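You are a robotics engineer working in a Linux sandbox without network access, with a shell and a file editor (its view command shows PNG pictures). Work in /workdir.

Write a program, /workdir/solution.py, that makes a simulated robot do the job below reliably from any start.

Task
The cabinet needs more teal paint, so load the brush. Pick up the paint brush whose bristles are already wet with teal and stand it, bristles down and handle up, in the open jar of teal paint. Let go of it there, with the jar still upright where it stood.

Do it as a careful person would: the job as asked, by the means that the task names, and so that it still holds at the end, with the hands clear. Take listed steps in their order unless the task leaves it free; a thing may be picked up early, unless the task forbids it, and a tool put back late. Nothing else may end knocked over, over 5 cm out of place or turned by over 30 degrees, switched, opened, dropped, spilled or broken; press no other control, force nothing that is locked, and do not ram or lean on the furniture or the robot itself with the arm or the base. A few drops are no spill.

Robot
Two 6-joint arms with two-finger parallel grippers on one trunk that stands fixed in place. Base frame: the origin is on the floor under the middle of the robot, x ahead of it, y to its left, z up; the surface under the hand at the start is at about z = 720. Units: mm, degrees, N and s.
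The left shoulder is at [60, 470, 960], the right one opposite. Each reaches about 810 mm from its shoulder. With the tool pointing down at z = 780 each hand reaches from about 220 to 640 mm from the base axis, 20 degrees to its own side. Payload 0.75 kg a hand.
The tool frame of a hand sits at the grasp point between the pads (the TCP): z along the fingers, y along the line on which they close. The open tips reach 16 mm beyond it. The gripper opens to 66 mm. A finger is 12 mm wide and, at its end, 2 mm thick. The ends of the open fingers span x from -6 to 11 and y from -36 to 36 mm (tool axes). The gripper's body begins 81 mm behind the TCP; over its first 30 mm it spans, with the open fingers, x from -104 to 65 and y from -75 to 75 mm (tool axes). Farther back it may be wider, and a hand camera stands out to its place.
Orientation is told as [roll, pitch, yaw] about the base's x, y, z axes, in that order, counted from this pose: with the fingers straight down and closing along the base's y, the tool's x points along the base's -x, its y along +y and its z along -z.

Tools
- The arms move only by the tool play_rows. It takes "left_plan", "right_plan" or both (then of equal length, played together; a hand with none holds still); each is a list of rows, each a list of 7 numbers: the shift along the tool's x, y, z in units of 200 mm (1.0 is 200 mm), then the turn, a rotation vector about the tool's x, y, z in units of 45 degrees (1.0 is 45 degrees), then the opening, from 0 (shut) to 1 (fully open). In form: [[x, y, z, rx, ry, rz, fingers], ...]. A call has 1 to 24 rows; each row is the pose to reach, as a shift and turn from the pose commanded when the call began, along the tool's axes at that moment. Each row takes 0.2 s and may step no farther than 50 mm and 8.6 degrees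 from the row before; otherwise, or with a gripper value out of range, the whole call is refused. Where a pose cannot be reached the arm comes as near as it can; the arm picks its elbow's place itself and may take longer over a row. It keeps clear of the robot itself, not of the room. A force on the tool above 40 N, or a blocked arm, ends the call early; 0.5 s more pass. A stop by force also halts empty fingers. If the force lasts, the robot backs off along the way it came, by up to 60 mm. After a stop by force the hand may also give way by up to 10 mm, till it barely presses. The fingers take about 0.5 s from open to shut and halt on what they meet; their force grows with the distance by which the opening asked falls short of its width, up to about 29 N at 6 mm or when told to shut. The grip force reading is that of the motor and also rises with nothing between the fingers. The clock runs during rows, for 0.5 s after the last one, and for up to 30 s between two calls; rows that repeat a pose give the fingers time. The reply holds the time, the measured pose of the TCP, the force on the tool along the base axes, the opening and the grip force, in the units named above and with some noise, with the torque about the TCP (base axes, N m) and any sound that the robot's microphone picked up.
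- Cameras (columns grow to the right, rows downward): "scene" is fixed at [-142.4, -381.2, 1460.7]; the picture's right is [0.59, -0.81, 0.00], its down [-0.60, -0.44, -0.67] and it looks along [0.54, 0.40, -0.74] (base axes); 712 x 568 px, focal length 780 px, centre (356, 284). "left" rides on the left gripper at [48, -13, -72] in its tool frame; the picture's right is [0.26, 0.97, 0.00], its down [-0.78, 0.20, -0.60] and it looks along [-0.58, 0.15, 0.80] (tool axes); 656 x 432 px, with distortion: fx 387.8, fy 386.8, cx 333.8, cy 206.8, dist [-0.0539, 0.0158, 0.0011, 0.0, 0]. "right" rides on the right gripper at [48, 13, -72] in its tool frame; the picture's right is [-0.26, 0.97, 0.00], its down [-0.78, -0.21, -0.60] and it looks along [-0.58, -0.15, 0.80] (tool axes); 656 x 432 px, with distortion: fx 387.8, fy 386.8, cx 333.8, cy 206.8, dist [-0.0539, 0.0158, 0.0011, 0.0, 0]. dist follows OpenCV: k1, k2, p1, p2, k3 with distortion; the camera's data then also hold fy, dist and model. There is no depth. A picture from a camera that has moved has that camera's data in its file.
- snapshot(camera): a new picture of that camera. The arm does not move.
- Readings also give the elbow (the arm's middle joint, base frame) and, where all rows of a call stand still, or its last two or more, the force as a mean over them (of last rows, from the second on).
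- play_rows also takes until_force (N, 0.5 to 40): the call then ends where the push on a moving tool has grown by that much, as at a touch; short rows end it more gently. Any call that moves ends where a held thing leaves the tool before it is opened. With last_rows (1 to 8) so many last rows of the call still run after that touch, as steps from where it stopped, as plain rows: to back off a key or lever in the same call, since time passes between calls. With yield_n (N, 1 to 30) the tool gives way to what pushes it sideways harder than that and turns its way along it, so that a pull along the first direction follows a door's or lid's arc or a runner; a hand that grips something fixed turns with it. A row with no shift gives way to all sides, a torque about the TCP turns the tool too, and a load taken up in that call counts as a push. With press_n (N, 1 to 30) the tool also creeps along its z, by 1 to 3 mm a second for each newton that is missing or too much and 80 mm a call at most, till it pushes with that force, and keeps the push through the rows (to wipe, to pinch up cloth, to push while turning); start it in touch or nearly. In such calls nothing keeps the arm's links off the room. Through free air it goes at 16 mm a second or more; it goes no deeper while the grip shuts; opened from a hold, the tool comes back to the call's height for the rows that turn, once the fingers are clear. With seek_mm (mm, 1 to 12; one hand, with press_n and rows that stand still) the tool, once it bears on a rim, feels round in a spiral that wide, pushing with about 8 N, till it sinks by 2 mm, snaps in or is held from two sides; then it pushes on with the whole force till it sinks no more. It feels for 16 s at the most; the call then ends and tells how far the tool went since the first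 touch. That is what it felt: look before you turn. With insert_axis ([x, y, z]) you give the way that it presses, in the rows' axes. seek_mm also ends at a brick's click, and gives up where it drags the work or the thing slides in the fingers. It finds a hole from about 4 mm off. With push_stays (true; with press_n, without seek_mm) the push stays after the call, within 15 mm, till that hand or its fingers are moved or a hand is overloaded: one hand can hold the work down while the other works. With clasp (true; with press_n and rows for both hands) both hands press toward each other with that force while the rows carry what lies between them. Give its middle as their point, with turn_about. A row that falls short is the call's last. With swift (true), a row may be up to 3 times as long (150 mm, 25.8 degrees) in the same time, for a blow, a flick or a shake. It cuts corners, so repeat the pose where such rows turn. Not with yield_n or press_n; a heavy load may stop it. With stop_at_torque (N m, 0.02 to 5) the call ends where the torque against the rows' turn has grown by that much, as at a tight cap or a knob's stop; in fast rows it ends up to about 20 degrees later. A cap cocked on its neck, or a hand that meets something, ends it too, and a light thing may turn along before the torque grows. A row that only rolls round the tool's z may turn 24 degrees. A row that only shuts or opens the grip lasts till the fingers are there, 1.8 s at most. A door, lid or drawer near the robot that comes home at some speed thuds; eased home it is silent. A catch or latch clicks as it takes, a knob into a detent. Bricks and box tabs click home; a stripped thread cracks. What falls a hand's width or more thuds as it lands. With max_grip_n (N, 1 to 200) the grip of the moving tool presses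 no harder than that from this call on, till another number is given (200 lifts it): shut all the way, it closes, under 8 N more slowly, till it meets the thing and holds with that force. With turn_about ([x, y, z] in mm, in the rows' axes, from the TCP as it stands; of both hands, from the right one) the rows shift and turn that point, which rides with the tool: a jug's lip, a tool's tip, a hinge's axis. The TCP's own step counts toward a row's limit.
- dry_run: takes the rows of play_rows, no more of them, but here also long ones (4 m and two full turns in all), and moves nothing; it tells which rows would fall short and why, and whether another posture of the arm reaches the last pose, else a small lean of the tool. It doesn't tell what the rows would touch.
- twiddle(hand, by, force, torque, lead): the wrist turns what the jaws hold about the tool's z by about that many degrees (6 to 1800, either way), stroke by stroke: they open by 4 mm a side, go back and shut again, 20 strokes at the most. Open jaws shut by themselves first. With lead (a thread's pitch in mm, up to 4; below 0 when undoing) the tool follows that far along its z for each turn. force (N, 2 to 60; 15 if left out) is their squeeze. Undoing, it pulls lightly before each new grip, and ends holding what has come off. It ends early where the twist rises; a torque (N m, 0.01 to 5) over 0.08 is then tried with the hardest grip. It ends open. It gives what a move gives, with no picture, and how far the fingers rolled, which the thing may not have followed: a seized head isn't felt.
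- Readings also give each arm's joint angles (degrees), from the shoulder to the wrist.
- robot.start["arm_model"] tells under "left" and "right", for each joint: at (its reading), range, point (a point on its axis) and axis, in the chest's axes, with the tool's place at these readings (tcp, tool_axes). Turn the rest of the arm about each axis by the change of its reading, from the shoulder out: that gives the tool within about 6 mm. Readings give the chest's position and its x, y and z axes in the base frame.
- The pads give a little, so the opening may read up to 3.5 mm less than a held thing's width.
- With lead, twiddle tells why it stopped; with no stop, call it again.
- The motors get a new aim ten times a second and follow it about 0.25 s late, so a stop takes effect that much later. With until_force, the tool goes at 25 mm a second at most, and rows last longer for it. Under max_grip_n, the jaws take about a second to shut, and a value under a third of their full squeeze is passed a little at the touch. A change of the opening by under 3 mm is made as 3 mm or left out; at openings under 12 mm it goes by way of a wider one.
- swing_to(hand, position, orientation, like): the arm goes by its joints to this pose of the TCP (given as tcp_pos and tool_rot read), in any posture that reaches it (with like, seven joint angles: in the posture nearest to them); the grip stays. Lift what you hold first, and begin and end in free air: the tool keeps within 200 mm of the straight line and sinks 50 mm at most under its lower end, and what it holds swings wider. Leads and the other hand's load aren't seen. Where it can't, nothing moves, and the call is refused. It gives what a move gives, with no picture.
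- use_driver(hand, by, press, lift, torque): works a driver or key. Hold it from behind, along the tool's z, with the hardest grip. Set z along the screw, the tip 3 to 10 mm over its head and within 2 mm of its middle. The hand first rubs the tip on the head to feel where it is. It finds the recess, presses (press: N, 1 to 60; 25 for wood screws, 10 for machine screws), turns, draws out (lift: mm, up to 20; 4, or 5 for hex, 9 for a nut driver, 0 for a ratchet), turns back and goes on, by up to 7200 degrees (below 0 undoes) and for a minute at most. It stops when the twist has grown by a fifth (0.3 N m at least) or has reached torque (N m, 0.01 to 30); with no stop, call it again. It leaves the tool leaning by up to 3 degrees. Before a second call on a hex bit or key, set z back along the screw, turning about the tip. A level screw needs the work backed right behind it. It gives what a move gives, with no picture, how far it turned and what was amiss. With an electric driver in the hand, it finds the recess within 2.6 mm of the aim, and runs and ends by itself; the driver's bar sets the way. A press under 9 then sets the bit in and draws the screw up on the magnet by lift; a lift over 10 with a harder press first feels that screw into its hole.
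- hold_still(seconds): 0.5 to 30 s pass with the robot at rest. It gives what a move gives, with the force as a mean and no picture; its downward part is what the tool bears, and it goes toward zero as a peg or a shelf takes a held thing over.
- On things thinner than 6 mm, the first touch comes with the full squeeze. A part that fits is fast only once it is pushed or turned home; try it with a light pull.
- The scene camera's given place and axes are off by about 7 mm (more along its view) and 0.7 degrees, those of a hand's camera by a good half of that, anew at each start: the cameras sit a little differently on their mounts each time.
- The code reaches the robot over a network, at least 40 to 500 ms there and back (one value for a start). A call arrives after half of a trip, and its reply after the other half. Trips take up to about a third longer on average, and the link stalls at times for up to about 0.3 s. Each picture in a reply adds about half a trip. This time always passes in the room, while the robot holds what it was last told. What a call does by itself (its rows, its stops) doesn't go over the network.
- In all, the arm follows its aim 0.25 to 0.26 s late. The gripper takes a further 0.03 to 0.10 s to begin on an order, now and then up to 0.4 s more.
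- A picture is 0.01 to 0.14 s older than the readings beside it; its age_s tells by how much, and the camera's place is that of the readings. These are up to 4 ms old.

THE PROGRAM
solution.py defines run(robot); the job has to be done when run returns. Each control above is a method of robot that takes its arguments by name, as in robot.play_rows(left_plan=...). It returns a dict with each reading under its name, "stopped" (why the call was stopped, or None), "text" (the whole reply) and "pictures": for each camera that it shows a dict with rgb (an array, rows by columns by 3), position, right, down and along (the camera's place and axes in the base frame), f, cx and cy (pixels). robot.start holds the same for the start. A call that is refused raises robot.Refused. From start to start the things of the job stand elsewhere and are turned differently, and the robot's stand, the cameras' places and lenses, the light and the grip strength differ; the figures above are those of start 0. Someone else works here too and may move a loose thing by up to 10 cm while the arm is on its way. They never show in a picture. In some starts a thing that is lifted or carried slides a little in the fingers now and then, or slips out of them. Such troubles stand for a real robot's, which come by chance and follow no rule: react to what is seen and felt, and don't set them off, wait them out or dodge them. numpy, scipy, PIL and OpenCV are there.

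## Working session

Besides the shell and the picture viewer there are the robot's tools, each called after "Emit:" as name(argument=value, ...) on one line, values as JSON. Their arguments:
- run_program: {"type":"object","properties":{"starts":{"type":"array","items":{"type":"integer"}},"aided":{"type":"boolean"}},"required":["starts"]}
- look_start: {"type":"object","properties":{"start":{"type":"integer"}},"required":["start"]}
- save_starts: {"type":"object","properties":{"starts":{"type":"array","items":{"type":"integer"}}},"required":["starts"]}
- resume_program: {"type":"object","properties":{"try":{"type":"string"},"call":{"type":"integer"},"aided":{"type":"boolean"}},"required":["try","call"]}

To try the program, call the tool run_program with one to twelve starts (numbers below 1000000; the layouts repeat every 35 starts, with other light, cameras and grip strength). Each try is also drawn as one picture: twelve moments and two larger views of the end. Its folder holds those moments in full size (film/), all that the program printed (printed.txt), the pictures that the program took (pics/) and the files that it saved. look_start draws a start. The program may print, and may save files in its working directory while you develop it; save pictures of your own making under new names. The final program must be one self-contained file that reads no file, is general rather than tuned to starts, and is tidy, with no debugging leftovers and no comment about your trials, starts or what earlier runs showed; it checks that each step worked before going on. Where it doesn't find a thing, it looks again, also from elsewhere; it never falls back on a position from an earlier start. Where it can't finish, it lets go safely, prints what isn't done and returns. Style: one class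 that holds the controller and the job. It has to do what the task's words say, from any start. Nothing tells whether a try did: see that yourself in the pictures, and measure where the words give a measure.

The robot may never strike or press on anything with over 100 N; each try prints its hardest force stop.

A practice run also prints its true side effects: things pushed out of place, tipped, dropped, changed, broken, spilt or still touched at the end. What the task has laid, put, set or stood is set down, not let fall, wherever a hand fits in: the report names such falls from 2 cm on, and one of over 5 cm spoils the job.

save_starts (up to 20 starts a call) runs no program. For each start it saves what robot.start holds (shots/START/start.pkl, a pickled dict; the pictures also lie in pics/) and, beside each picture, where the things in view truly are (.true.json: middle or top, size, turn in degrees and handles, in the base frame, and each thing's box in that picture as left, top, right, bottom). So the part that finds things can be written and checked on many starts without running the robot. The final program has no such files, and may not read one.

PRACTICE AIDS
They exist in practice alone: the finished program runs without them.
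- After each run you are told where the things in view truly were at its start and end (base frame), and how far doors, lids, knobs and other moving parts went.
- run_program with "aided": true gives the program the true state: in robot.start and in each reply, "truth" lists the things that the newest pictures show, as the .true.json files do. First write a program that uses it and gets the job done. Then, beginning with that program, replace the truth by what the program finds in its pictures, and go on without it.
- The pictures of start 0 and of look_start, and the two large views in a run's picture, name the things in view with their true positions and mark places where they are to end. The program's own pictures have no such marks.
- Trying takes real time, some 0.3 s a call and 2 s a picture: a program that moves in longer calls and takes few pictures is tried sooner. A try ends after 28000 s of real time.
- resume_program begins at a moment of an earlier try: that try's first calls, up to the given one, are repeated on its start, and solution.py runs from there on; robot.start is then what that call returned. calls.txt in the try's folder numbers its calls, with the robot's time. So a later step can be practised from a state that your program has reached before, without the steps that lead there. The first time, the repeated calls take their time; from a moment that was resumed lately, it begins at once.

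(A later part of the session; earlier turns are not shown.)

View /workdir/dev/o.png

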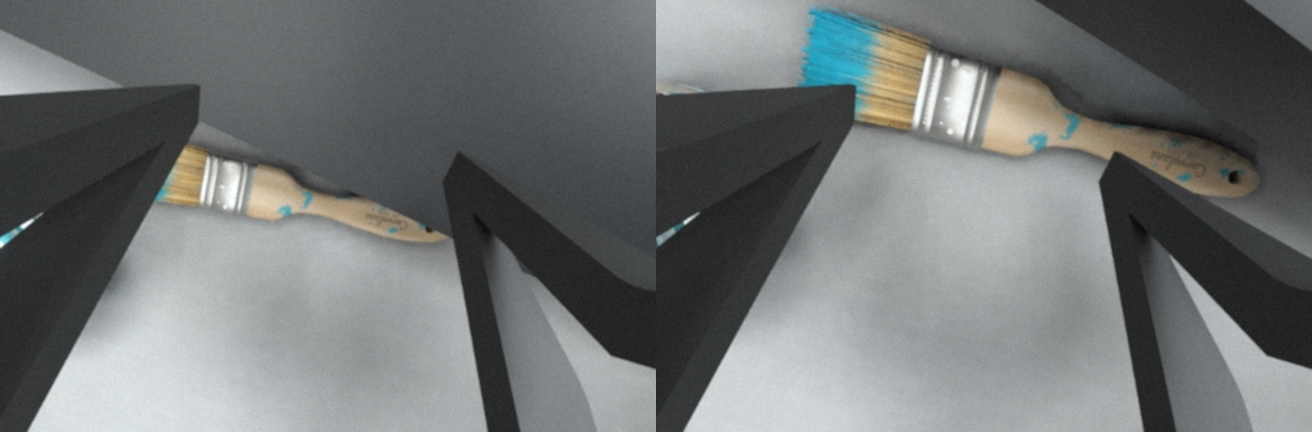

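```bash
cd /workdir; ls; wc -l dev/p_*.py solution.py; diff <(cat dev_054/p_*.py) <(cat dev/p_*.py)
```

```text
dev
dev_033
dev_046
dev_053
dev_054
final_a.py
final_b.py
final_c.py
log.txt
pics
runs
shots
solution.py
start0
   318 dev/p_arm.py
    75 dev/p_dev.py
   114 dev/p_head.py
   474 dev/p_job.py
   256 dev/p_plan.py
   307 dev/p_vision.py
  1544 solution.py
  3088 total
643,647c643,644
<     def grasp(self, hand, grip, brush):
<         """Come down in stages, correcting by sight, rest the fingertips on the table and close."""
<         station = apply(grip, FINGER_CORNERS.mean(axis=0))[0]
<         half_width = np.interp(station, BRUSH_STATIONS, BRUSH_HALF_WIDTHS)
<         width = 2 * (half_width if self.lie is FLAT else BRUSH_HALF_THICKNESS)
---
>     def descend(self, hand, grip, brush, opening):
>         """Come down in stages, correcting by sight, until the fingertips rest."""
659c656
<         self.fingers[hand] = min(1.0, (width + 30) / FULL_OPENING)
---
>         self.fingers[hand] = min(1.0, opening / FULL_OPENING)
661a659,673
> 
>     def slide(self, hand, grip, brush, target):
>         """Press the fingertips lightly on the brush's head and draw it along the table."""
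>         self.descend(hand, grip, brush, 30.0)
>         start = self.pose(hand)
>         path = self.line(start, shift(z=(start - target)[2, 3]) @ target, 10.0)
>         self.follow(hand, path, press_n=4, insert_axis=(-UP @ start[:3, :3]).tolist())
>         self.withdraw(hand)
> 
>     def grasp(self, hand, grip, brush):
>         """Set the fingertips on the table to both sides of the brush, and close."""
>         station = apply(grip, FINGER_CORNERS.mean(axis=0))[0]
>         half_width = np.interp(station, BRUSH_STATIONS, BRUSH_HALF_WIDTHS)
>         width = 2 * (half_width if self.lie is FLAT else BRUSH_HALF_THICKNESS)
>         self.descend(hand, grip, brush, width + 30)
736,743c748,760
<             self.grasp(hand, grip, seen)
<             lifted = way[-1][2, 3] > TABLE_Z + 100
<             drift = self.pose(hand) @ np.linalg.inv(shift(z=-22) @ way[0])
<             poses = [self.pose(hand)] + [drift @ pose for pose in way[:2]] + (way[2:] if lifted else way[2:-1])
<             self.move(hand, self.lines(poses))
<             if lifted:
<                 return
<             print("Moving the brush to where it can be taken by its neck.")
---
>             if self.only_slides(grip):
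>                 print("Sliding the brush to where it can be taken.")
>                 self.slide(hand, grip, seen, way[-1])
>             else:
>                 self.grasp(hand, grip, seen)
>                 lifted = way[-1][2, 3] > TABLE_Z + 100
>                 drift = self.pose(hand) @ np.linalg.inv(shift(z=-22) @ way[0])
>                 poses = [self.pose(hand)] + [drift @ pose for pose in way[:2]] + (way[2:] if lifted else way[2:-1])
>                 self.move(hand, self.lines(poses))
>                 if lifted:
>                     return
>                 print("Moving the brush to where it can be taken by its neck.")
>                 self.lay_down(hand, way[-1])
745d761
<             self.lay_down(hand, way[-1])
1180c1196,1212
<     def plan_shunt(self, gap, spots):
---
>     def shunting_grips(self):
>         """Grips that serve to move the brush on the table, as (drawback, grip)."""
>         ways = itertools.product((NECK, 89.0, 64.0, 185.0), (0, 15, -15, -28, 28, -42, 42), (0, -10, 10, -20, 20))
>         return [(abs(roll) + abs(tilt) / 5 + abs(station - 110) / 4, self.grip(station, tilt, roll, side))
>                 for (station, tilt, roll), side in itertools.product(ways, (0, 180))]
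> 
>     def sliding_grips(self):
>         """Tool poses with both fingertips on top of the brush's head and the hand leaning aside, likewise."""
>         on_head = shift(FERRULE_END - 7, 0, 2 * BRUSH_HALF_THICKNESS)
>         return [(tilt / 5, on_head @ turn(2, across) @ self.grip(0, tilt, 0, 0))
>                 for across in (90, -90) for tilt in (10, 22, 34, 46)]
> 
>     @staticmethod
>     def only_slides(grip):
>         return abs(grip[0, 1]) > 0.7
> 
>     def plan_shunt(self, grips, gap, spots):
1183,1185c1215
<         for hand, side, station, tilt, roll in itertools.product(
<                 HANDS, (0, 180), (NECK, 89.0, 64.0, 185.0), (0, 15, -15, -28, 28, -42, 42), (0, -10, 10, -20, 20)):
<             grip = self.grip(station, tilt, roll, side)
---
>         for hand, (drawback, grip) in itertools.product(HANDS, grips):
1188,1189c1218
<                 quality = grasp[0] - abs(roll) - abs(tilt) / 5 - abs(station - 110) / 4
<                 options.append((quality, hand, grip, grasp[1]))
---
>                 options.append((grasp[0] - drawback, hand, grip, grasp[1]))
1194c1223,1224
<                     way = self.first_lift(self.brush, grip) + [shift(z=30) @ spot @ grip, spot @ grip]
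---
>                     lifted = self.first_lift(self.brush, grip) + [shift(z=30) @ spot @ grip]
>                     way = ([self.brush @ grip] if self.only_slides(grip) else lifted) + [spot @ grip]
1202c1232,1233
<             plan = self.plan_grasp(self.brush, gap) or self.plan_shunt(gap, spots)
---
>             plan = (self.plan_grasp(self.brush, gap) or self.plan_shunt(self.shunting_grips(), gap, spots)
>                     or self.plan_shunt(self.sliding_grips(), gap, spots))
```

```bash
cd /workdir; cat dev/p_job.py
```

```text
    # ------------------------------------------------------------------ finding the things

    def take_in(self, view):
        """Fill in whichever of jar and brush is still missing from this view."""
        self.table_views = self.table_views[-3:] + [view]
        if self.jar is None:
            jar, _ = self.find_jar(view)
            self.jar = None if jar is None else np.r_[jar[:2, 3], TABLE_Z]
        if self.brush is None:
            brush = self.find_lying_brush(view)
            if brush is not None:
                self.brush, self.stood = self.on_table(brush), None
        return self.jar is not None and self.brush is not None

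    def overviews(self, places):
        """Views of the table: the scene, the same with the arms out of its way, then each (hand, x, y) from above."""
        yield self.look("scene")
        self.park_both()
        yield self.look("scene")
        for hand, x, y in places:
            parked = self.spheres(OTHER[hand], self.parking_pose(OTHER[hand]))
            for bearing, slope in itertools.product((0, 45, -45), (15, 35)):
                pose = self.watching_pose(np.array([x, y, TABLE_Z]), bearing, slope, 400)
                if self.fits(hand, [pose], parked):
                    self.park(OTHER[hand])
                    self.travel(hand, pose)
                    yield self.look(hand)
                    break

    def survey(self):
        """Find jar and brush anew; only if no view shows the wet tips may they lie under the base plate."""
        self.jar = self.brush = None
        self.table_views, views = [], []
        places = [(hand, x, side * y) for x in (340, 500, 240) for y in (100, -100, 290)
                  for hand, side in (("right", -1), ("left", 1))]
        for view in self.overviews(places):
            views.append(view)
            if self.take_in(view):
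                return
        if self.jar is None:
            raise Setback("the jar was not found")
        for view in views:
            brush = self.find_tucked_brush(view)
            if brush is not None:
                self.brush, self.stood, self.table_views = self.on_table(brush), None, [view]
                return
        raise Setback("the wet brush was not found")

    def sight_jar(self, camera):
        """A new view, its pose corrected so that the jar stands at its known place; None if the jar is not in it.

        Its "nudge" is how far the jar has gone since this camera's last look from the same place.
        Where a hand's camera has the jar elsewhere, the steadier scene camera decides whether it has moved.
        """
        view = self.look(camera)
        eye, before, seen = self.jar_sights.get(camera, (np.zeros((4, 4)), None, 0))
        agreeing = 0
        if np.linalg.norm(eye - view["pose"]) < 8.0:
            jar, agreeing = self.fit(view, self.jar_edges, before, (3, 3, 0.5, 0.1, 0.1, 0.01))
            self.note("jarrefit", view, jar, agreeing)
        if agreeing < max(30, 0.6 * seen):
            jar, seen = self.find_jar(view, self.jar)
            if jar is None:
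                return None
            before = jar
        nudge = (jar - before)[:2, 3]
        self.jar_sights[camera] = view["pose"], shift(*nudge) @ before, seen
        if not (self.agrees(view, jar, self.jar) or (camera != "scene" and self.sight_jar("scene"))):
            self.jar, self.jar_sights = np.r_[jar[:2, 3], TABLE_Z], {}
            raise Setback("the jar is not where it was seen before")
        return dict(view, pose=shift(*self.jar) @ np.linalg.inv(jar) @ view["pose"], nudge=nudge)

    # ------------------------------------------------------------------ taking and laying down the brush

    def choose_pick(self):
        """Plan the pick; if none suits, look around the brush for free spots, and at last allow old grasps again."""
        plan = self.plan_pick()
        if plan:
            return plan
        x, y, _ = apply(self.brush, [NECK, 0, 0])
        hand = "left" if y > 0 else "right"
        for view in self.overviews([(hand, x + dx, y + dy) for dx in (50, 140) for dy in (0, -130, 130)]):
            self.table_views.append(view)
            plan = self.plan_pick()
            if plan:
                return plan
        self.tried_grasps = []
        plan = self.plan_pick()
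        if not plan:
            raise Setback("neither hand can take the brush where it lies")
        return plan

    def still_suits(self, hand, grip, brush):
        """Whether the planned grasp also serves for the brush as the hand's camera has it."""
        change = twist_between(self.brush, brush)
        if np.linalg.norm(change[:2]) > 50 or abs(change[5]) > 15 or self.joint_room(hand, brush @ grip) < 1:
            return False
        planned, found = (self.gap_to_plate(self.spheres(hand, pose @ grip)) for pose in (self.brush, brush))
        return found > min(12.0, planned - 3)

    def line_up(self):
        """Plan the grasp and confirm it from the hand's camera; plans anew if the brush lies elsewhere."""
        for _ in range(4):
            hand, grip, outlook, way = self.choose_pick()
            self.note("plan", hand, grip, way)
            self.tried_grasps.append((hand, self.brush @ grip))
            self.park(OTHER[hand])
            self.travel(hand, outlook)
            view = self.look(hand)
            seen = self.find_tucked_brush(view, apply(self.brush, [NECK, 0, 0]))
            if seen is None:
                seen = self.find_lying_brush(view, apply(self.brush, [BRISTLE_END, 0, 0]))
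            if seen is None:
                raise Setback("the brush is no longer where it was seen")
            self.table_views.append(view)
            if self.still_suits(hand, grip, self.on_table(seen)):
                self.sight_jar("scene")
                self.lie = ON_EDGE if abs(seen[2, 1]) > 0.7 else FLAT
                return hand, grip, way, self.levelled(seen)
            print("The brush does not lie where the grasp was planned.")
            self.brush = self.on_table(seen)
        raise Setback("no planned grasp suits the brush as the hands see it")

    def close_look(self, hand, expected):
        """The brush's pose from close by, where the picture shows only a part of it."""
        view = self.look(hand)
        neck, yaw = apply(expected, [NECK, 0, 0]), heading(expected[:3, 0])
        steps = np.arange(-21, 22, 3.0)
        poses = np.array([self.lying(neck + [dx, dy, dz], yaw + turned)
                          for dx, dy, dz, turned in itertools.product(steps, steps, (-8, 0, 8), (-4, 0, 4))])
        seen = self.confirm_lying_brush(view, poses @ self.lie, 0.2, 28)
        if seen is None:
            raise Setback("the brush is not under the hand")
        return self.levelled(seen)

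    def descend(self, hand, grip, brush, opening):
        """Come down in stages, correcting by sight, until the fingertips rest."""
        above = self.raised(hand, self.on_table(brush) @ grip, (self.on_table(brush) @ grip)[2, 3] + 75)
        self.move(hand, self.leg(hand, self.pose(hand), above, None, 0.0) or self.line(self.pose(hand), above))
        before = self.close_look(hand, brush)
        self.settle(hand, shift(z=30) @ before @ grip)
        brush = self.close_look(hand, before)
        self.brush = self.on_table(brush)
        self.note("grasp", hand, brush, grip)
        if np.linalg.norm(apply(brush - before, [NECK, 0, 0])[:2]) > 14:
            raise Setback("the brush has been moved under the hand")
        if abs(brush[2, 3] - BRUSH_AXIS_Z) > 22:
            raise Setback("the brush does not lie on the table")
        self.fingers[hand] = min(1.0, opening / FULL_OPENING)
        self.settle(hand, shift(z=16) @ brush @ grip)
        self.touch_down(hand, brush @ grip, 8.0)

    def slide(self, hand, grip, brush, target):
        """Press the fingertips lightly on the brush's head and draw it along the table."""
        self.descend(hand, grip, brush, 30.0)
        start = self.pose(hand)
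        path = self.line(start, shift(z=(start - target)[2, 3]) @ target, 10.0)
        self.follow(hand, path, press_n=4, insert_axis=(-UP @ start[:3, :3]).tolist())
        self.withdraw(hand)

    def grasp(self, hand, grip, brush):
        """Set the fingertips on the table to both sides of the brush, and close."""
        station = apply(grip, FINGER_CORNERS.mean(axis=0))[0]
        half_width = np.interp(station, BRUSH_STATIONS, BRUSH_HALF_WIDTHS)
        width = 2 * (half_width if self.lie is FLAT else BRUSH_HALF_THICKNESS)
        self.descend(hand, grip, brush, width + 30)
        self.set_fingers(hand, 0.0, 4)
        self.note("shut", hand, None, width)
        if not width - 7 < self.opening(hand) < width + 9:
            raise Setback("the fingers did not close on the brush's handle")
        self.holder = hand
        self.seat = self.in_hand = np.linalg.inv(grip) @ self.lie
        self.tried_bearings = []

    def check_grip(self, hand, scene):
        """Look from the holding hand whether the brush has swung down, rolled or slid between the fingers.

        The handle alone does not tell where the brush points, so a new seat needs the tips within the picture,
        and the scene's view must not show the brush where it was.
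        """
        view, tool = self.look(hand), self.pose(hand)

        def score(seats, asides):
            return np.max([self.brush_score(view, tool @ shift(y=aside) @ seats) for aside in asides], axis=0)

        roll = turn(0, 90 if self.opening(hand) < LEAST_NECK_WIDTH else 0)
        swings = np.array([PADS @ turn(1, swing) for swing in range(0, 360, 6)])
        swings = swings[(tool @ swings)[:, 2, 0] > (tool @ self.seat)[2, 0] - 0.2]
        slides = [shift(-station, 0, sag) @ roll for station in range(110, 211, 10) for sag in range(-24, 25, 6)]
        seats = (swings[:, None] @ np.array(slides)).reshape(-1, 4, 4)
        in_place = np.linalg.norm(seats[:, :3, 3] - self.seat[:3, 3], axis=1) < 40
        tip_rows = self.project(view, (tool @ seats)[:, :3, 3])[:, 1]
        scores = score(seats, (-4, 0, 4)) * (in_place | ((tip_rows > 0) & (tip_rows < len(view["warmth"]))))
        unrolled = np.abs(seats[:, :3, 1] @ self.seat[:3, 1]) > 0.7
        as_before = score(seats[in_place & unrolled], range(-10, 11, 2)).max(initial=0)
        self.note("seat", view, tool @ seats[scores.argmax()], (as_before, scores.max(), self.opening(hand)))
        if scores.max() > max(0.2, 1.7 * as_before):
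            if not (scene and unrolled.any() and self.seek_held_brush(scene, tool @ self.seat, 0.0) is not None):
                print("The brush has turned in the fingers.")
                self.seat = seats[scores.argmax()]
        self.in_hand = self.seat

    def release(self, hand):
        self.holder = None
        self.set_fingers(hand, self.opening(hand) + 4)
        self.set_fingers(hand, self.opening(hand) + 25)

    def lay_down(self, hand, target):
        """Lower the hand with the brush until the fingertips rest on the table, and let go."""
        self.move(hand, self.line(self.pose(hand), shift(z=15) @ target))
        self.touch_down(hand, target, 20.0)
        self.release(hand)
        self.withdraw(hand)

    def put_back(self, hand):
        """Lay the held brush down where it lay, or on a free spot nearby."""
        self.park(OTHER[hand])
        as_flat = min((self.seat @ turn(0, roll) for roll in range(0, 360, 90)),
                      key=lambda seat: seat[2, 2] - 2 * abs(seat[1, 1]))
        spots = [self.brush, *itertools.islice(self.free_spots(), 30)]
        for slant, spot in itertools.product(range(0, 91, 15), spots):
            way = self.way_down(hand, np.linalg.inv(as_flat), spot, slant)
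            if way and self.can_reach(hand, way[0], self.pose(hand)):
                self.travel(hand, way[0])
                self.move(hand, self.lines(way[:-1]))
                self.lay_down(hand, way[-1])
                return
        raise Setback("there is no place to lay the brush down")

    def withdraw(self, hand):
        """Take an empty hand up out of the things on the table, and open it."""
        if self.opening(hand) < 30:
            self.set_fingers(hand, 40.0)
        self.rise(hand, CARRY_Z - 40)
        self.set_fingers(hand, FULL_OPENING)

    def pick_up(self):
        """Leave the brush held at carrying height; if it lies awkwardly, move it to a better spot first."""
        for _ in range(3):
            hand, grip, way, seen = self.line_up()
            if self.only_slides(grip):
                print("Sliding the brush to where it can be taken.")
                self.slide(hand, grip, seen, way[-1])
            else:
                self.grasp(hand, grip, seen)
                lifted = way[-1][2, 3] > TABLE_Z + 100
                drift = self.pose(hand) @ np.linalg.inv(shift(z=-22) @ way[0])
                poses = [self.pose(hand)] + [drift @ pose for pose in way[:2]] + (way[2:] if lifted else way[2:-1])
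                self.move(hand, self.lines(poses))
                if lifted:
                    return
                print("Moving the brush to where it can be taken by its neck.")
                self.lay_down(hand, way[-1])
            self.brush = way[-1] @ np.linalg.inv(grip)
        raise Setback("the brush could not be brought to a good spot")

    # ------------------------------------------------------------------ standing the brush in the jar

    def seek_held_brush(self, view, expected, lowest):
        """The held brush's pose as one view has it, allowing for slip in the fingers; None if not seen."""
        pivot, steps = shift(x=NECK), np.arange(-48, 49, 6.0)
        turns = [expected @ pivot @ turn(1, pitch) @ turn(2, yaw) @ np.linalg.inv(pivot)
                 for pitch in range(-48, 49, 6) for yaw in (-6, 0, 6)]
        moves = np.array([shift(*(right * view["pose"][:3, 0] + down * view["pose"][:3, 1]))
                          for right in steps for down in steps])
        poses = (moves[:, None] @ np.array(turns)[None]).reshape(-1, 4, 4)

        def score(view, poses):
            likeness = (poses[:, :3, 0] @ expected[:3, 0]) ** 0.5
            return self.brush_score(view, poses, lowest) * likeness

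        pose, best = self.best_pose(score, view, poses)
        self.note("held", view, pose, best)
        if best < 0.3:
            return None
        pose, agreeing = self.fit(view, partial(self.brush_edges, lowest=lowest), pose, (15, 15, 15, 5, 15, 8))
        self.note("heldfit", view, pose, agreeing)
        return pose if agreeing >= 20 else None

    def fit_held_brush(self, seeds, expected, spread, lowest):
        """The pose that suits all views, starting from a guess for each, and how many edges agree with it."""
        edges, centre = partial(self.brush_edges, lowest=lowest), shift(x=NECK)
        matches = [self.match_edges(view, edges, seed, 6.0) for view, seed in seeds]
        pose, agreeing = seeds[0][1], 0
        for scale, reach_mm in ((12.0, None), (4.0, 4.5), (2.0, 3.0), (1.2, 3.0), (1.0, None)):
            pose, agreeing = self.solve_pose(matches, pose, expected, np.array(spread, float), scale, centre)
            if reach_mm:
                matches = [self.match_edges(view, edges, pose, reach_mm) for view, _ in seeds]
        self.note("joint", [view for view, _ in seeds], pose, (agreeing, twist_between(expected @ centre, pose @ centre)))
        return pose, agreeing

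    def measure_brush(self, hand, views, spread, lowest=0.0):
        """Renew the brush's pose in the hand: where it was expected, unless the views show it better elsewhere."""
        expected, views = self.pose(hand) @ self.in_hand, [view for view in views if view]
        if all(view["name"] == "scene" for view in views):
            raise Setback("the watching hand does not see the jar")
        pose, agreeing = self.fit_held_brush([(view, expected) for view in views], expected, spread, lowest)
        seeds = [(view, self.seek_held_brush(view, expected, lowest)) for view in views]
        seeds = [(view, seed) for view, seed in seeds if seed is not None]
        if seeds:
            loose = np.maximum(spread, SLIP_SPREAD)
            slid, _ = self.fit_held_brush(seeds, expected, loose, lowest)
            slid, count = self.fit_held_brush([(view, slid) for view in views], expected, loose, lowest)
            if count > 1.15 * agreeing:
                pose, agreeing = slid, count
        if not seeds or agreeing < 30:
            raise Setback("the held brush is not seen")
        self.in_hand = np.linalg.inv(self.pose(hand)) @ pose
        return pose

    def hover(self, hand):
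        """Carry the brush over the jar and measure from two sides how it sits in the hand."""
        watcher = OTHER[hand]
        self.park(watcher)
        self.check_grip(hand, self.sight_jar("scene"))
        bearings = sorted(self.bearings(hand, self.in_hand, self.pose(hand)),
                          key=lambda option: any(abs(wrap(option[1] - tried)) < 20 for tried in self.tried_bearings))
        plan = self.plan_insertion(hand, self.in_hand, self.pose(hand), bearings)
        if plan is None or len(self.tried_bearings) >= BEARINGS_PER_GRIP:
            self.put_back(hand)
            raise Setback("the hand cannot bring the brush into the jar with this grip")
        bearing, lookouts = plan
        self.tried_bearings.append(bearing)
        over_jar = self.insertion_poses(bearing, self.in_hand)[0]
        self.travel(hand, over_jar, max(CARRY_Z - 20, over_jar[2, 3] - 15))
        views = []
        for lookout in lookouts:
            self.travel(watcher, lookout)
            views.append(self.sight_jar(watcher))
        views.append(self.sight_jar("scene"))
        if sum(view is not None for view in views) < 2:
            raise Setback("the jar is not seen from two sides")
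        self.measure_brush(hand, views, ARM_SPREAD)
        swing = wrap(heading(self.in_hand[[2, 0], 0]) - heading(self.seat[[2, 0], 0]))
        if abs(swing) > 15:
            self.seat = PADS @ turn(1, swing) @ np.linalg.inv(PADS) @ self.seat
            raise Setback("the brush has swung in the fingers")
        return bearing

    def steer(self, hand, target, lowest, tolerance, step=12.0):
        """Move and look until the brush's head is at `target`; tells whether it met the jar on the way."""
        head = np.array([[0, 0, 0], [FERRULE_END, 0, 0]])
        for _ in range(4):
            self.settle(hand, target @ np.linalg.inv(self.in_hand), apply(self.in_hand, head.mean(axis=0)),
                        tolerance * 0.6, step)
            view = self.sight_jar(OTHER[hand])
            pose = self.measure_brush(hand, [view, self.sight_jar("scene")], SWAY_SPREAD, lowest)
            miss = np.linalg.norm((apply(pose, head) - apply(target, head)) * [1, 1, 0.6], axis=1).max()
            self.note("stage", hand, pose, (lowest, miss, view["nudge"]))
            if lowest >= FERRULE_END and np.linalg.norm(view["nudge"]) > 1.2 and miss < 15:
                return True
            if miss < tolerance:
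                break
        if miss > 9:
            raise Setback("the brush does not go where it is steered")
        return False

    def lower_in(self, hand, bearing):
        """Lower the brush into the jar in stages, looking after each, down to the floor, leaning towards the rim."""
        self.steer(hand, self.standing(bearing, HOVER_HEIGHT - 14), 0.0, 7.0)
        self.steer(hand, self.standing(bearing, MOUTH_HEIGHT), PAINT_END + 2, 6.0)
        rest = self.standing(bearing, 0, gap=0.0)
        if (self.steer(hand, self.standing(bearing, 28, gap=8.0), FERRULE_END, 5.0)
                or self.steer(hand, self.standing(bearing, 20, gap=0.0), FERRULE_END, 2.5, 4.0)):
            brush = self.pose(hand) @ self.in_hand
            rest = brush @ shift(x=rest[2, 3] - brush[2, 3])
        self.note("peek", hand, None, "at rim")
        self.touch_down(hand, shift(z=4) @ rest @ np.linalg.inv(self.in_hand), 0.0)
        self.note("peek", hand, None, "down")

    def let_go(self, hand):
        """Open, draw back and see how the brush has settled; gives the watching hand's view of it."""
        self.stood = self.pose(hand) @ self.in_hand
        self.release(hand)
        self.note("peek", hand, None, "released")
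        self.move(hand, self.line(self.pose(hand), self.pose(hand) @ shift(z=-RETREAT), 12.0))
        self.set_fingers(hand, FULL_OPENING)
        view = self.sight_jar(OTHER[hand])
        self.locate_in_jar([view, self.sight_jar("scene")])
        return view

    def well_apart(self, eye, other):
        """Whether two cameras see the jar from clearly different sides."""
        centre = self.jar + 140 * UP
        return unit(eye - centre) @ unit(other - centre) < np.cos(np.radians(38))

    def locate_in_jar(self, views):
        """Renew the standing brush's pose; tells whether two sides show its handle rising out of the upright jar."""
        leaning = itertools.product(range(0, 360, 4), (0, 8), range(0, 46, 3), (-6, 0, 6))
        poses = np.array([self.standing(*way) for way in leaning])
        sights = [(view["pose"][:3, 3], self.brush_score(view, poses, SHOULDER_END)) for view in views if view]
        scores = np.zeros(len(poses))
        for (eye, first), (other, second) in itertools.combinations(sights, 2):
            if self.well_apart(eye, other):
                scores = np.maximum(scores, np.minimum(first, second))
        self.note("stands", [view for view in views if view], poses[scores.argmax()], scores.max())
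        if scores.max() < 0.65:
            return False
        self.stood = poses[scores.argmax()]
        return True

    def inspect_jar(self, views):
        """Clear the hands and tell whether the brush stands in the jar; in doubt, look from more sides."""
        self.park_both()
        views = views + [self.sight_jar("scene")]
        eyes = [view["pose"][:3, 3] for view in views if view]
        for hand in HANDS * 2:
            if self.locate_in_jar(views):
                return True
            obstacles, parked = self.in_the_way(hand), self.spheres(OTHER[hand], self.pose(OTHER[hand]))
            for _, _, lookout in self.lookouts(hand, obstacles, parked):
                eye = apply(lookout, CAMERA_IN_TOOL)
                if (all(self.well_apart(eye, other) for other in eyes)
                        and self.route(hand, self.pose(hand), lookout, obstacles)):
                    self.travel(hand, lookout)
                    views.append(self.sight_jar(hand))
                    eyes.append(eye)
                    self.park(hand)
                    break
        return self.locate_in_jar(views)

    # ------------------------------------------------------------------ the job

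    def attempt(self):
        """Do whatever is left of the job."""
        for hand in HANDS:
            self.bend_elbow(hand)
        if self.stood is not None and self.jar is not None and self.inspect_jar([]):
            return
        if self.holder is None:
            self.survey()
            self.pick_up()
        hand = self.holder
        self.lower_in(hand, self.hover(hand))
        if not self.inspect_jar([self.let_go(hand)]):
            raise Setback("the brush is not seen standing in the jar")

    def recover(self):
        """Bring the arms up into free air after a setback."""
        for hand in HANDS:
            if hand == self.holder:
                self.rise(hand, CARRY_Z)
            else:
                self.withdraw(hand)
        if self.holder is None:
            self.park_both()

    def give_up(self):
        if self.holder:
            self.put_back(self.holder)
        self.park_both()

    @staticmethod
    def succeeds(step):
        try:
            step()
        except Setback as setback:
            print(f"Setback: {setback}.")
            return False
        return True

    def run(self):
        for _ in range(ATTEMPTS):
            if self.succeeds(self.attempt):
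                print("Done: the brush stands in the jar.")
                self.note("peek", "left", None, "end")
                return
            self.succeeds(self.recover)
        self.succeeds(self.give_up)
        print("Not done: the brush is not seen standing in the jar.")


def run(robot):
    BrushLoader(robot).run()
```

```bash
cd /workdir; cat dev/p_head.py dev/p_plan.py
```

```text
"""Stand the teal-wet brush, bristles down, in the open jar of teal paint.

One hand takes the brush by its neck and turns it upright; the other hand's
camera watches brush and jar and guides the brush in. Lengths are in mm, angles
in degrees, poses are 4 x 4 matrices in the base frame.
"""
import itertools
from functools import partial

import cv2
import numpy as np
from scipy.spatial.transform import Rotation

TABLE_Z = 720.0
UP = np.array([0.0, 0.0, 1.0])

# Brush frame: origin at the bristle tips, x to the handle's end, z through the flat face.
BRUSH_STATIONS = [0, 48, 80, 98, 104, 110, 116, 127, 140, 160, 185, 200, 215, 224, 228]
BRUSH_HALF_WIDTHS = [21, 19.5, 18.5, 18, 15, 10.5, 8.5, 7.5, 8.3, 11, 13.3, 12.7, 10, 5.5, 1]
BRUSH_HALF_THICKNESS = 5.5
BRUSH_AXIS_Z = TABLE_Z + 7.0
BRUSH_LENGTH = 228.0
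PAINT_END, BRISTLE_END, FERRULE_END, SHOULDER_END, NECK = 27.0, 48.0, 80.0, 98.0, 130.0

# Jar frame: origin under its middle, on the table.
JAR_RADIUS, RIM_RADIUS, FOOT_RADIUS = 43.8, 42.5, 43.1
JAR_HEIGHT, JAR_FLOOR = 88.0, 3.0

# Tool frame: where the pads take the brush, and the hand as spheres (x, y, z, radius).
FINGER_CORNERS = np.array([[-6.0, 0.0, 16.0], [11.0, 0.0, 16.0]])
FINGER_SPHERES = [(x, side * y, z, r) for side in (-1, 1)
                  for x, y, z, r in ((2, 34, 6, 8), (1, 40, -20, 13), (-14, 43, -55, 14), (16, 43, -55, 14))]
BODY_SPHERES = [(x, side * y, z, r) for side in (-1, 1)
                for x, y, z, r in ((-9, 64, -92, 13), (9, 64, -92, 13), (-16, 30, -94, 15), (16, 30, -94, 15))]
BODY_SPHERES += [(54, 0, -80, 16), (-90, 0, -106, 29), (-48, 0, -118, 16),
                 (0, 0, -120, 34), (0, 0, -160, 40), (0, 0, -200, 42)]
HAND_SPHERES = np.array(FINGER_SPHERES + BODY_SPHERES, float)
CAMERA_IN_TOOL = np.array([48.0, 0.0, -72.0])
CAMERA_PITCH = 36.0
FULL_OPENING, LEAST_HELD_WIDTH, LEAST_NECK_WIDTH = 66.0, 1.5, 13.3

# The robot's own table-like base plate, and the room that the hands may use.
PLATE_LOW, PLATE_HIGH = np.array([-240.0, -600.0, 768.0]), np.array([176.0, 600.0, 827.0])
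PLATE_MARGIN = 25.0    # how far off a camera may have the plate's edge
WORK_AREA = (np.array([90.0, -480.0]), np.array([720.0, 520.0]))
HAND_X_RANGE = (-120.0, 700.0)
CARRY_Z = 985.0

# Putting the brush in: the tips' height over the jar's floor, the lean, and how far off the jar's middle
# the brush's axis passes the rim when it leans there. A steep brush stays put on the slippery floor.
HOVER_HEIGHT, MOUTH_HEIGHT = 122.0, 72.0
LEAN, RIM_CONTACT = 2.5, 26.5
RETREAT = 70.0

# How far the held brush may be off where it is expected, along and about its own axes:
# by the arm's error at first sight, by its play from look to look, and by sliding between the pads.
ARM_SPREAD, SWAY_SPREAD, SLIP_SPREAD = (15, 12, 15, 4, 20, 6), (3, 4, 4, 1, 2.5, 2), (15, 0, 12, 0, 20, 0)

# Joints rest this far off their command (weight), give or take the dead band (friction).
JOINT_SAG = np.array([0.0, -1.35, -0.4, 0.0, 0.0, 0.0])
DEAD_BAND = np.array([0.15, 1.1, 0.45, 0.25, 0.3, 0.2])

ATTEMPTS, TRIES_PER_GRASP, BEARINGS_PER_GRIP = 14, 2, 4
HANDS = ("left", "right")
OTHER = {"left": "right", "right": "left"}


class Setback(Exception):
    """A step did not work; the job starts over from a fresh look."""


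def turn(axis, degrees):
    """Pose that turns about x (0), y (1) or z (2)."""
    c, s = np.cos(np.radians(degrees)), np.sin(np.radians(degrees))
    i, j = (axis + 1) % 3, (axis + 2) % 3
    pose = np.eye(4)
    pose[i, i], pose[i, j], pose[j, i], pose[j, j] = c, -s, s, c
    return pose


def shift(x=0.0, y=0.0, z=0.0):
    pose = np.eye(4)
    pose[:3, 3] = x, y, z
    return pose


def apply(pose, points):
    return np.asarray(points, float) @ pose[:3, :3].T + pose[:3, 3]


def unit(vectors):
    return vectors / (np.linalg.norm(vectors, axis=-1, keepdims=True) + 1e-9)


def heading(vector):
    return np.degrees(np.arctan2(vector[1], vector[0]))


def wrap(degrees):
    return (degrees + 180.0) % 360.0 - 180.0


def twist_between(start, end):
    """Shift and rotation vector from one pose to another, in the first one's axes."""
    step = np.linalg.inv(start) @ end
    return np.r_[step[:3, 3], Rotation.from_matrix(step[:3, :3]).as_rotvec(degrees=True)]


def twisted(pose, twist):
    step = shift(*twist[:3])
    step[:3, :3] = Rotation.from_rotvec(twist[3:], degrees=True).as_matrix()
    return pose @ step


    # ------------------------------------------------------------------ planning

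    @staticmethod
    def lying(point, yaw, station=NECK):
        """Pose of a brush that lies level with that station at `point`; its handle points along `yaw`."""
        return shift(*point) @ turn(2, yaw) @ shift(x=-station)

    def levelled(self, seen):
        """The pose of a brush seen on the table as if it lay level and flat."""
        return self.lying(apply(seen @ np.linalg.inv(self.lie), [NECK, 0, 0]), heading(seen[:3, 0]))

    def on_table(self, pose):
        neck = apply(pose, [NECK, 0, 0])
        return self.lying([*neck[:2], BRUSH_AXIS_Z], heading(pose[:3, 0]))

    def standing(self, bearing, height, lean=LEAN, gap=None):
        """Pose of the brush over the jar's floor, leaning towards `bearing`: in the middle, or `gap` from the rim."""
        offset = 0.0 if gap is None else RIM_CONTACT - gap - (JAR_HEIGHT - JAR_FLOOR) * np.tan(np.radians(lean))
        return shift(*self.jar) @ turn(2, bearing) @ shift(offset, 0, JAR_FLOOR + height) @ turn(1, lean - 90)

    @staticmethod
    def grip(station, tilt, roll, side):
        """Tool pose in the lying brush's frame with the fingertips on the table.

        With a positive tilt the fingers point towards the bristles; `side` turns the hand half round.
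        """
        turned = turn(0, roll) @ turn(1, tilt) @ FINGERS_DOWN @ turn(2, side)
        tips = apply(turned, FINGER_CORNERS)
        lowest = tips[tips[:, 2].argmin()]
        pad = tips.mean(axis=0) - 3 * turned[:3, 2]
        drop = lowest[2] - 10 * abs(np.sin(np.radians(roll)))
        return shift(station - pad[0], -pad[1], TABLE_Z - BRUSH_AXIS_Z - drop) @ turned

    def first_lift(self, brush, grip):
        """Tool poses that take the brush off the table and out from under the base plate."""
        spheres = self.brush_spheres(brush)
        out = max(0.0, PLATE_HIGH[0] + 15 - (spheres[:, 0] - spheres[:, 3]).min())
        return [shift(z=22) @ brush @ grip, shift(out, 0, 22) @ brush @ grip]

    def lift_poses(self, hand, brush, grip):
        """Tool poses from the table on up to carrying height, or None if something is in the way."""
        poses = self.first_lift(brush, grip)
        poses += [self.raised(hand, poses[-1], height) for height in (poses[-1][2, 3] + 60, CARRY_Z)]
        return poses if self.can_carry(hand, poses, grip) else None

    @staticmethod
    def watching_pose(target, bearing, slope, distance):
        """Tool pose whose camera looks at `target` along `bearing`, `slope` degrees off straight down."""
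        turned = turn(2, bearing) @ turn(1, CAMERA_PITCH - slope) @ FINGERS_DOWN
        sight = apply(turned @ turn(1, -CAMERA_PITCH), UP)
        return shift(*(target - distance * sight - apply(turned, CAMERA_IN_TOOL))) @ turned

    def times_tried(self, hand, grasp):
        """How often this hand has set out for much the same grasp."""
        twists = [twist_between(tried, grasp) for side, tried in self.tried_grasps if side == hand]
        return sum(np.linalg.norm(twist[:3]) < 30 and np.linalg.norm(twist[3:]) < 12 for twist in twists)

    def grasp_quality(self, hand, brush, grip, gap):
        """How much room a grasp has for joints and hand, with the pose to look from first; None if too little."""
        grasp = brush @ grip
        poses = [grasp] + [self.raised(hand, grasp, grasp[2, 3] + height) for height in (30, 75, 100)]
        if self.times_tried(hand, grasp) >= TRIES_PER_GRASP or not self.fits(hand, poses, room=7.0, gap=gap):
            return None
        bearing = heading(np.cross(grasp[:3, 1], UP))
        middle = apply(brush, [BRUSH_LENGTH / 2, 0, 0])
        for slope, distance in itertools.product((10, 25, -5, 40, 50, -20, 60), (270, 330)):
            outlook = self.watching_pose(middle, bearing, slope, distance)
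            if (outlook[2, 3] > TABLE_Z + JAR_HEIGHT + 45 and self.fits(hand, [outlook])
                    and self.leg(hand, outlook, poses[-1], None, 0.0)):
                room, clear = self.joint_room(hand, grasp), min(self.clearance(hand, pose) for pose in poses)
                return min(room, 25) + min(clear, 30), outlook
        return None

    def insertion_poses(self, bearing, in_hand):
        """Tool poses over the jar, at rest in it and drawn back from the brush."""
        to_tool = np.linalg.inv(in_hand)
        rest = self.standing(bearing, 0, gap=0.0) @ to_tool
        return [self.standing(bearing, HOVER_HEIGHT) @ to_tool, self.standing(bearing, 0) @ to_tool,
                rest, rest @ shift(z=-RETREAT)]

    def bearings(self, hand, in_hand, start):
        """Directions in which this hand can lean the brush in the jar, as (quality, bearing), best first."""
        options = []
        for bearing in range(0, 360, 15):
            poses = self.insertion_poses(bearing, in_hand)
            room = min(self.joint_room(hand, pose) for pose in poses)
            if room >= 9 and self.fits(hand, poses):
                swing = np.abs(self.inverse(hand, poses[0]) - self.inverse(hand, start))[3:].max()
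                clear = min(self.clearance(hand, pose) for pose in poses)
                options.append((min(room, 30) + min(clear, 25) - swing / 12, bearing))
        return sorted(options, reverse=True)

    def lookouts(self, watcher, obstacles, blockers):
        """Poses from which a hand sees the jar and what is over it past the blockers: (direction, quality, pose)."""
        over_jar = self.jar + np.outer([JAR_HEIGHT, 135, 175, 215], UP)
        found = []
        for direction in range(0, 360, 10):
            foot = [self.jar - JAR_RADIUS * turn(2, direction + side)[:3, 0] for side in (0, -60, 60)]
            options = []
            for slope, distance in ((68, 350), (58, 330), (68, 290), (48, 340), (62, 420), (50, 420), (62, 510)):
                pose = self.watching_pose(self.jar + 140 * UP, direction, slope, distance)
                rays = np.linspace(np.r_[over_jar, foot], apply(pose, CAMERA_IN_TOOL), 40)
                rays = np.concatenate([rays, np.zeros((40, 7, 1))], axis=2)
                past_plate = self.gap_to_plate(rays.reshape(-1, 4))
                if (past_plate > 3 and self.fits(watcher, [pose], obstacles, gap=15.0)
                        and self.gap_between(rays[:, :5].reshape(-1, 4), blockers) > 10):
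                    options.append((direction, min(past_plate, 24) / 20 - max(distance, 350) / 150, pose))
            if options:
                found.append(max(options, key=lambda option: option[1]))
        return sorted(found, key=lambda option: -option[1])

    def lookout_pair(self, holder, bearing, in_hand):
        """Two lookouts well apart that the other hand can reach, or None.

        The first shows the brush's flat face; the last, where the hand stays, shows its lean.
        """
        def alike(one, other):
            return abs(np.cos(np.radians(one - other)))

        watcher, poses = OTHER[holder], self.insertion_poses(bearing, in_hand)
        working = [self.spheres(holder, pose) for pose in poses]
        obstacles = np.concatenate(working + [self.brush_spheres(poses[0] @ in_hand)])
        blockers = np.concatenate([spheres[len(FINGER_SPHERES):] for spheres in working[:3]])
        from_scene = heading(self.jar - self.robot.start["pictures"]["scene"]["position"])
        pairs = []
        for first, last in itertools.permutations(self.lookouts(watcher, obstacles, blockers), 2):
            apart = abs(wrap(first[0] - last[0]))
            if 20 <= apart <= 120:
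                quality = (min(apart, 60) / 40 - apart / 300 + first[1] / 2 + last[1]
                           + min(alike(first[0], bearing), 0.7) - abs(alike(last[0], bearing) - 0.55)
                           - alike(last[0], from_scene) / 2)
                pairs.append((quality, [first[2], last[2]]))
        for _, pair in sorted(pairs, key=lambda option: -option[0])[:5]:
            stops = [self.parking_pose(watcher), *pair, self.parking_pose(watcher)]
            if all(self.route(watcher, here, there, obstacles) for here, there in zip(stops, stops[1:])):
                return pair
        return None

    def can_reach(self, hand, pose, start=None):
        """Whether a route leads there, from the parking pose unless told otherwise, with the other arm parked."""
        parked = self.spheres(OTHER[hand], self.parking_pose(OTHER[hand]))
        return bool(self.route(hand, self.parking_pose(hand) if start is None else start, pose, parked))

    def plan_insertion(self, hand, in_hand, start, bearings):
        """The first of these bearings to which the brush can be carried and watched, with its lookouts; or None."""
        for _, bearing in bearings[:6]:
            if self.can_reach(hand, self.insertion_poses(bearing, in_hand)[0], start):
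                pair = self.lookout_pair(hand, bearing, in_hand)
                if pair:
                    return bearing, pair
        return None

    def plan_grasp(self, brush, gap=12.0):
        """Hand, grip, outlook and lift of the best grasp from which the brush can be stood in the jar, or None."""
        options = []
        for hand, side, tilt, roll in itertools.product(HANDS, (0, 180), (25, 20, 15, 10), (0, -8, 8)):
            grip = self.grip(NECK, tilt, roll, side)
            grasp = self.grasp_quality(hand, brush, grip, gap)
            lift = grasp and self.lift_poses(hand, brush, grip)
            bearings = lift and self.bearings(hand, np.linalg.inv(grip), lift[-1])
            if bearings:
                quality = grasp[0] + bearings[0][0] + tilt / 2 - 3 * abs(roll) - side / 20
                options.append((quality, hand, grip, grasp[1], lift, bearings))
        for _, hand, grip, outlook, lift, bearings in sorted(options, key=lambda option: -option[0]):
            if self.can_reach(hand, outlook) and self.plan_insertion(hand, np.linalg.inv(grip), lift[-1], bearings):
                return hand, grip, outlook, lift
        return None

    def can_carry(self, hand, poses, grip):
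        """Whether arm and brush pass along these poses."""
        path = self.lines(poses, 40.0, 15.0)
        brush = np.concatenate([self.brush_spheres(pose @ np.linalg.inv(grip)) for pose in path])
        return (self.gap_to_jar(brush) > min(8.0, self.gap_to_jar(self.brush_spheres(self.brush)) - 2)
                and self.fits(hand, path, room=4.0, gap=5.0))

    def is_free(self, brush):
        """Whether a recent picture shows bare table, or just the wet brush, all over this footprint."""
        patch = apply(brush, self.grid((-20, -40), (BRUSH_LENGTH + 21, 41), 10.0, -5.0))
        own = apply(np.linalg.inv(self.brush), patch)
        free = (np.abs(own[:, 1]) < 42) & (np.abs(own[:, 0] - BRUSH_LENGTH / 2) < BRUSH_LENGTH / 2 + 22)
        for view in self.table_views:
            warmth, seen = self.sample(dict(view, hidden=view["dark"]), patch)
            free |= seen & (np.abs(warmth) < 0.04)
        return free.mean() > 0.97

    def is_borne(self, brush, stations):
        """Whether these stations lie no nearer than jar or brush did; the table's near edge is hard to see."""
        edge = min(self.jar[0] - JAR_RADIUS, apply(self.brush, [BRUSH_LENGTH / 2, 0, 0])[0])
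        return apply(brush, np.outer(stations, [1, 0, 0]))[:, 0].min() > edge

    def free_spots(self):
        """Places on the table near the brush's own where it could lie, nearest first."""
        neck, yaw = apply(self.brush, [NECK, 0, 0]), heading(self.brush[:3, 0])
        moves = itertools.product((0, 50, 100, 150, -50, -100, -150), range(-180, 181, 60), (0, 35, -35, 70, -70))
        for dx, dy, turned in sorted(moves, key=lambda move: np.hypot(*move[:2]) + abs(move[2])):
            spot = self.lying(neck + [dx, dy, 0], yaw + turned)
            spheres = self.brush_spheres(spot)
            if (spheres[:, 0].min() > PLATE_HIGH[0] + 25 and self.gap_to_jar(spheres) > 45
                    and apply(spot, [NECK, 0, 0])[0] > PLATE_HIGH[0] + 115
                    and self.is_borne(spot, (BRISTLE_END, NECK)) and self.is_free(spot)):
                yield spot

    def way_down(self, hand, grip, spot, slant):
        """Tool poses that set the held brush on its tips at a slant and fold it flat; None if they are not clear."""
        pads, slanted = (grip @ PADS)[:3, 3], spot @ turn(1, -slant)
        arc = [apply(spot @ shift(x=-0.4 * angle) @ turn(1, -angle), pads) for angle in range(slant, -1, -5)]
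        fold = [shift(*(point - apply(slanted, pads))) @ slanted @ grip for point in arc]
        fold = [shift(z=max(0.0, TABLE_Z - apply(pose, FINGER_CORNERS)[:, 2].min())) @ pose for pose in fold]
        if (self.gap_to_jar(self.brush_spheres(spot)) < 10 or not self.fits(hand, fold, room=4.0, gap=5.0)
                or (slant and not self.is_borne(spot, [-0.4 * slant]))):
            return None
        lift = self.lift_poses(hand, fold[0] @ np.linalg.inv(grip), grip)
        return lift and lift[::-1] + [shift(z=15) @ pose for pose in fold] + fold[-1:]

    def shunting_grips(self):
        """Grips that serve to move the brush on the table, as (drawback, grip)."""
        ways = itertools.product((NECK, 89.0, 64.0, 185.0), (0, 15, -15, -28, 28, -42, 42), (0, -10, 10, -20, 20))
        return [(abs(roll) + abs(tilt) / 5 + abs(station - 110) / 4, self.grip(station, tilt, roll, side))
                for (station, tilt, roll), side in itertools.product(ways, (0, 180))]

    def sliding_grips(self):
        """Tool poses with both fingertips on top of the brush's head and the hand leaning aside, likewise."""
        on_head = shift(FERRULE_END - 7, 0, 2 * BRUSH_HALF_THICKNESS)
        return [(tilt / 5, on_head @ turn(2, across) @ self.grip(0, tilt, 0, 0))
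                for across in (90, -90) for tilt in (10, 22, 34, 46)]

    @staticmethod
    def only_slides(grip):
        return abs(grip[0, 1]) > 0.7

    def plan_shunt(self, grips, gap, spots):
        """For a brush that lies awkwardly: hand, grip, outlook and the way to a better spot, or None."""
        options = []
        for hand, (drawback, grip) in itertools.product(HANDS, grips):
            grasp = self.grasp_quality(hand, self.brush, grip, gap)
            if grasp:
                options.append((grasp[0] - drawback, hand, grip, grasp[1]))
        options.sort(key=lambda option: -option[0])
        for spot in itertools.islice(self.free_spots(), spots if options else 0):
            if self.plan_grasp(spot, 22.0):
                for _, hand, grip, outlook in options:
                    lifted = self.first_lift(self.brush, grip) + [shift(z=30) @ spot @ grip]
                    way = ([self.brush @ grip] if self.only_slides(grip) else lifted) + [spot @ grip]
                    if self.can_carry(hand, way, grip) and self.can_reach(hand, outlook):
                        return hand, grip, outlook, way
        return None

    def plan_pick(self):
        """Hand, grip, outlook, and the way to carry the brush: up, or to a better spot first; or None."""
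        for gap, spots in ((12.0, 16), (5.0, 70)):
            plan = (self.plan_grasp(self.brush, gap) or self.plan_shunt(self.shunting_grips(), gap, spots)
                    or self.plan_shunt(self.sliding_grips(), gap, spots))
            if plan:
                return plan
        return None
```

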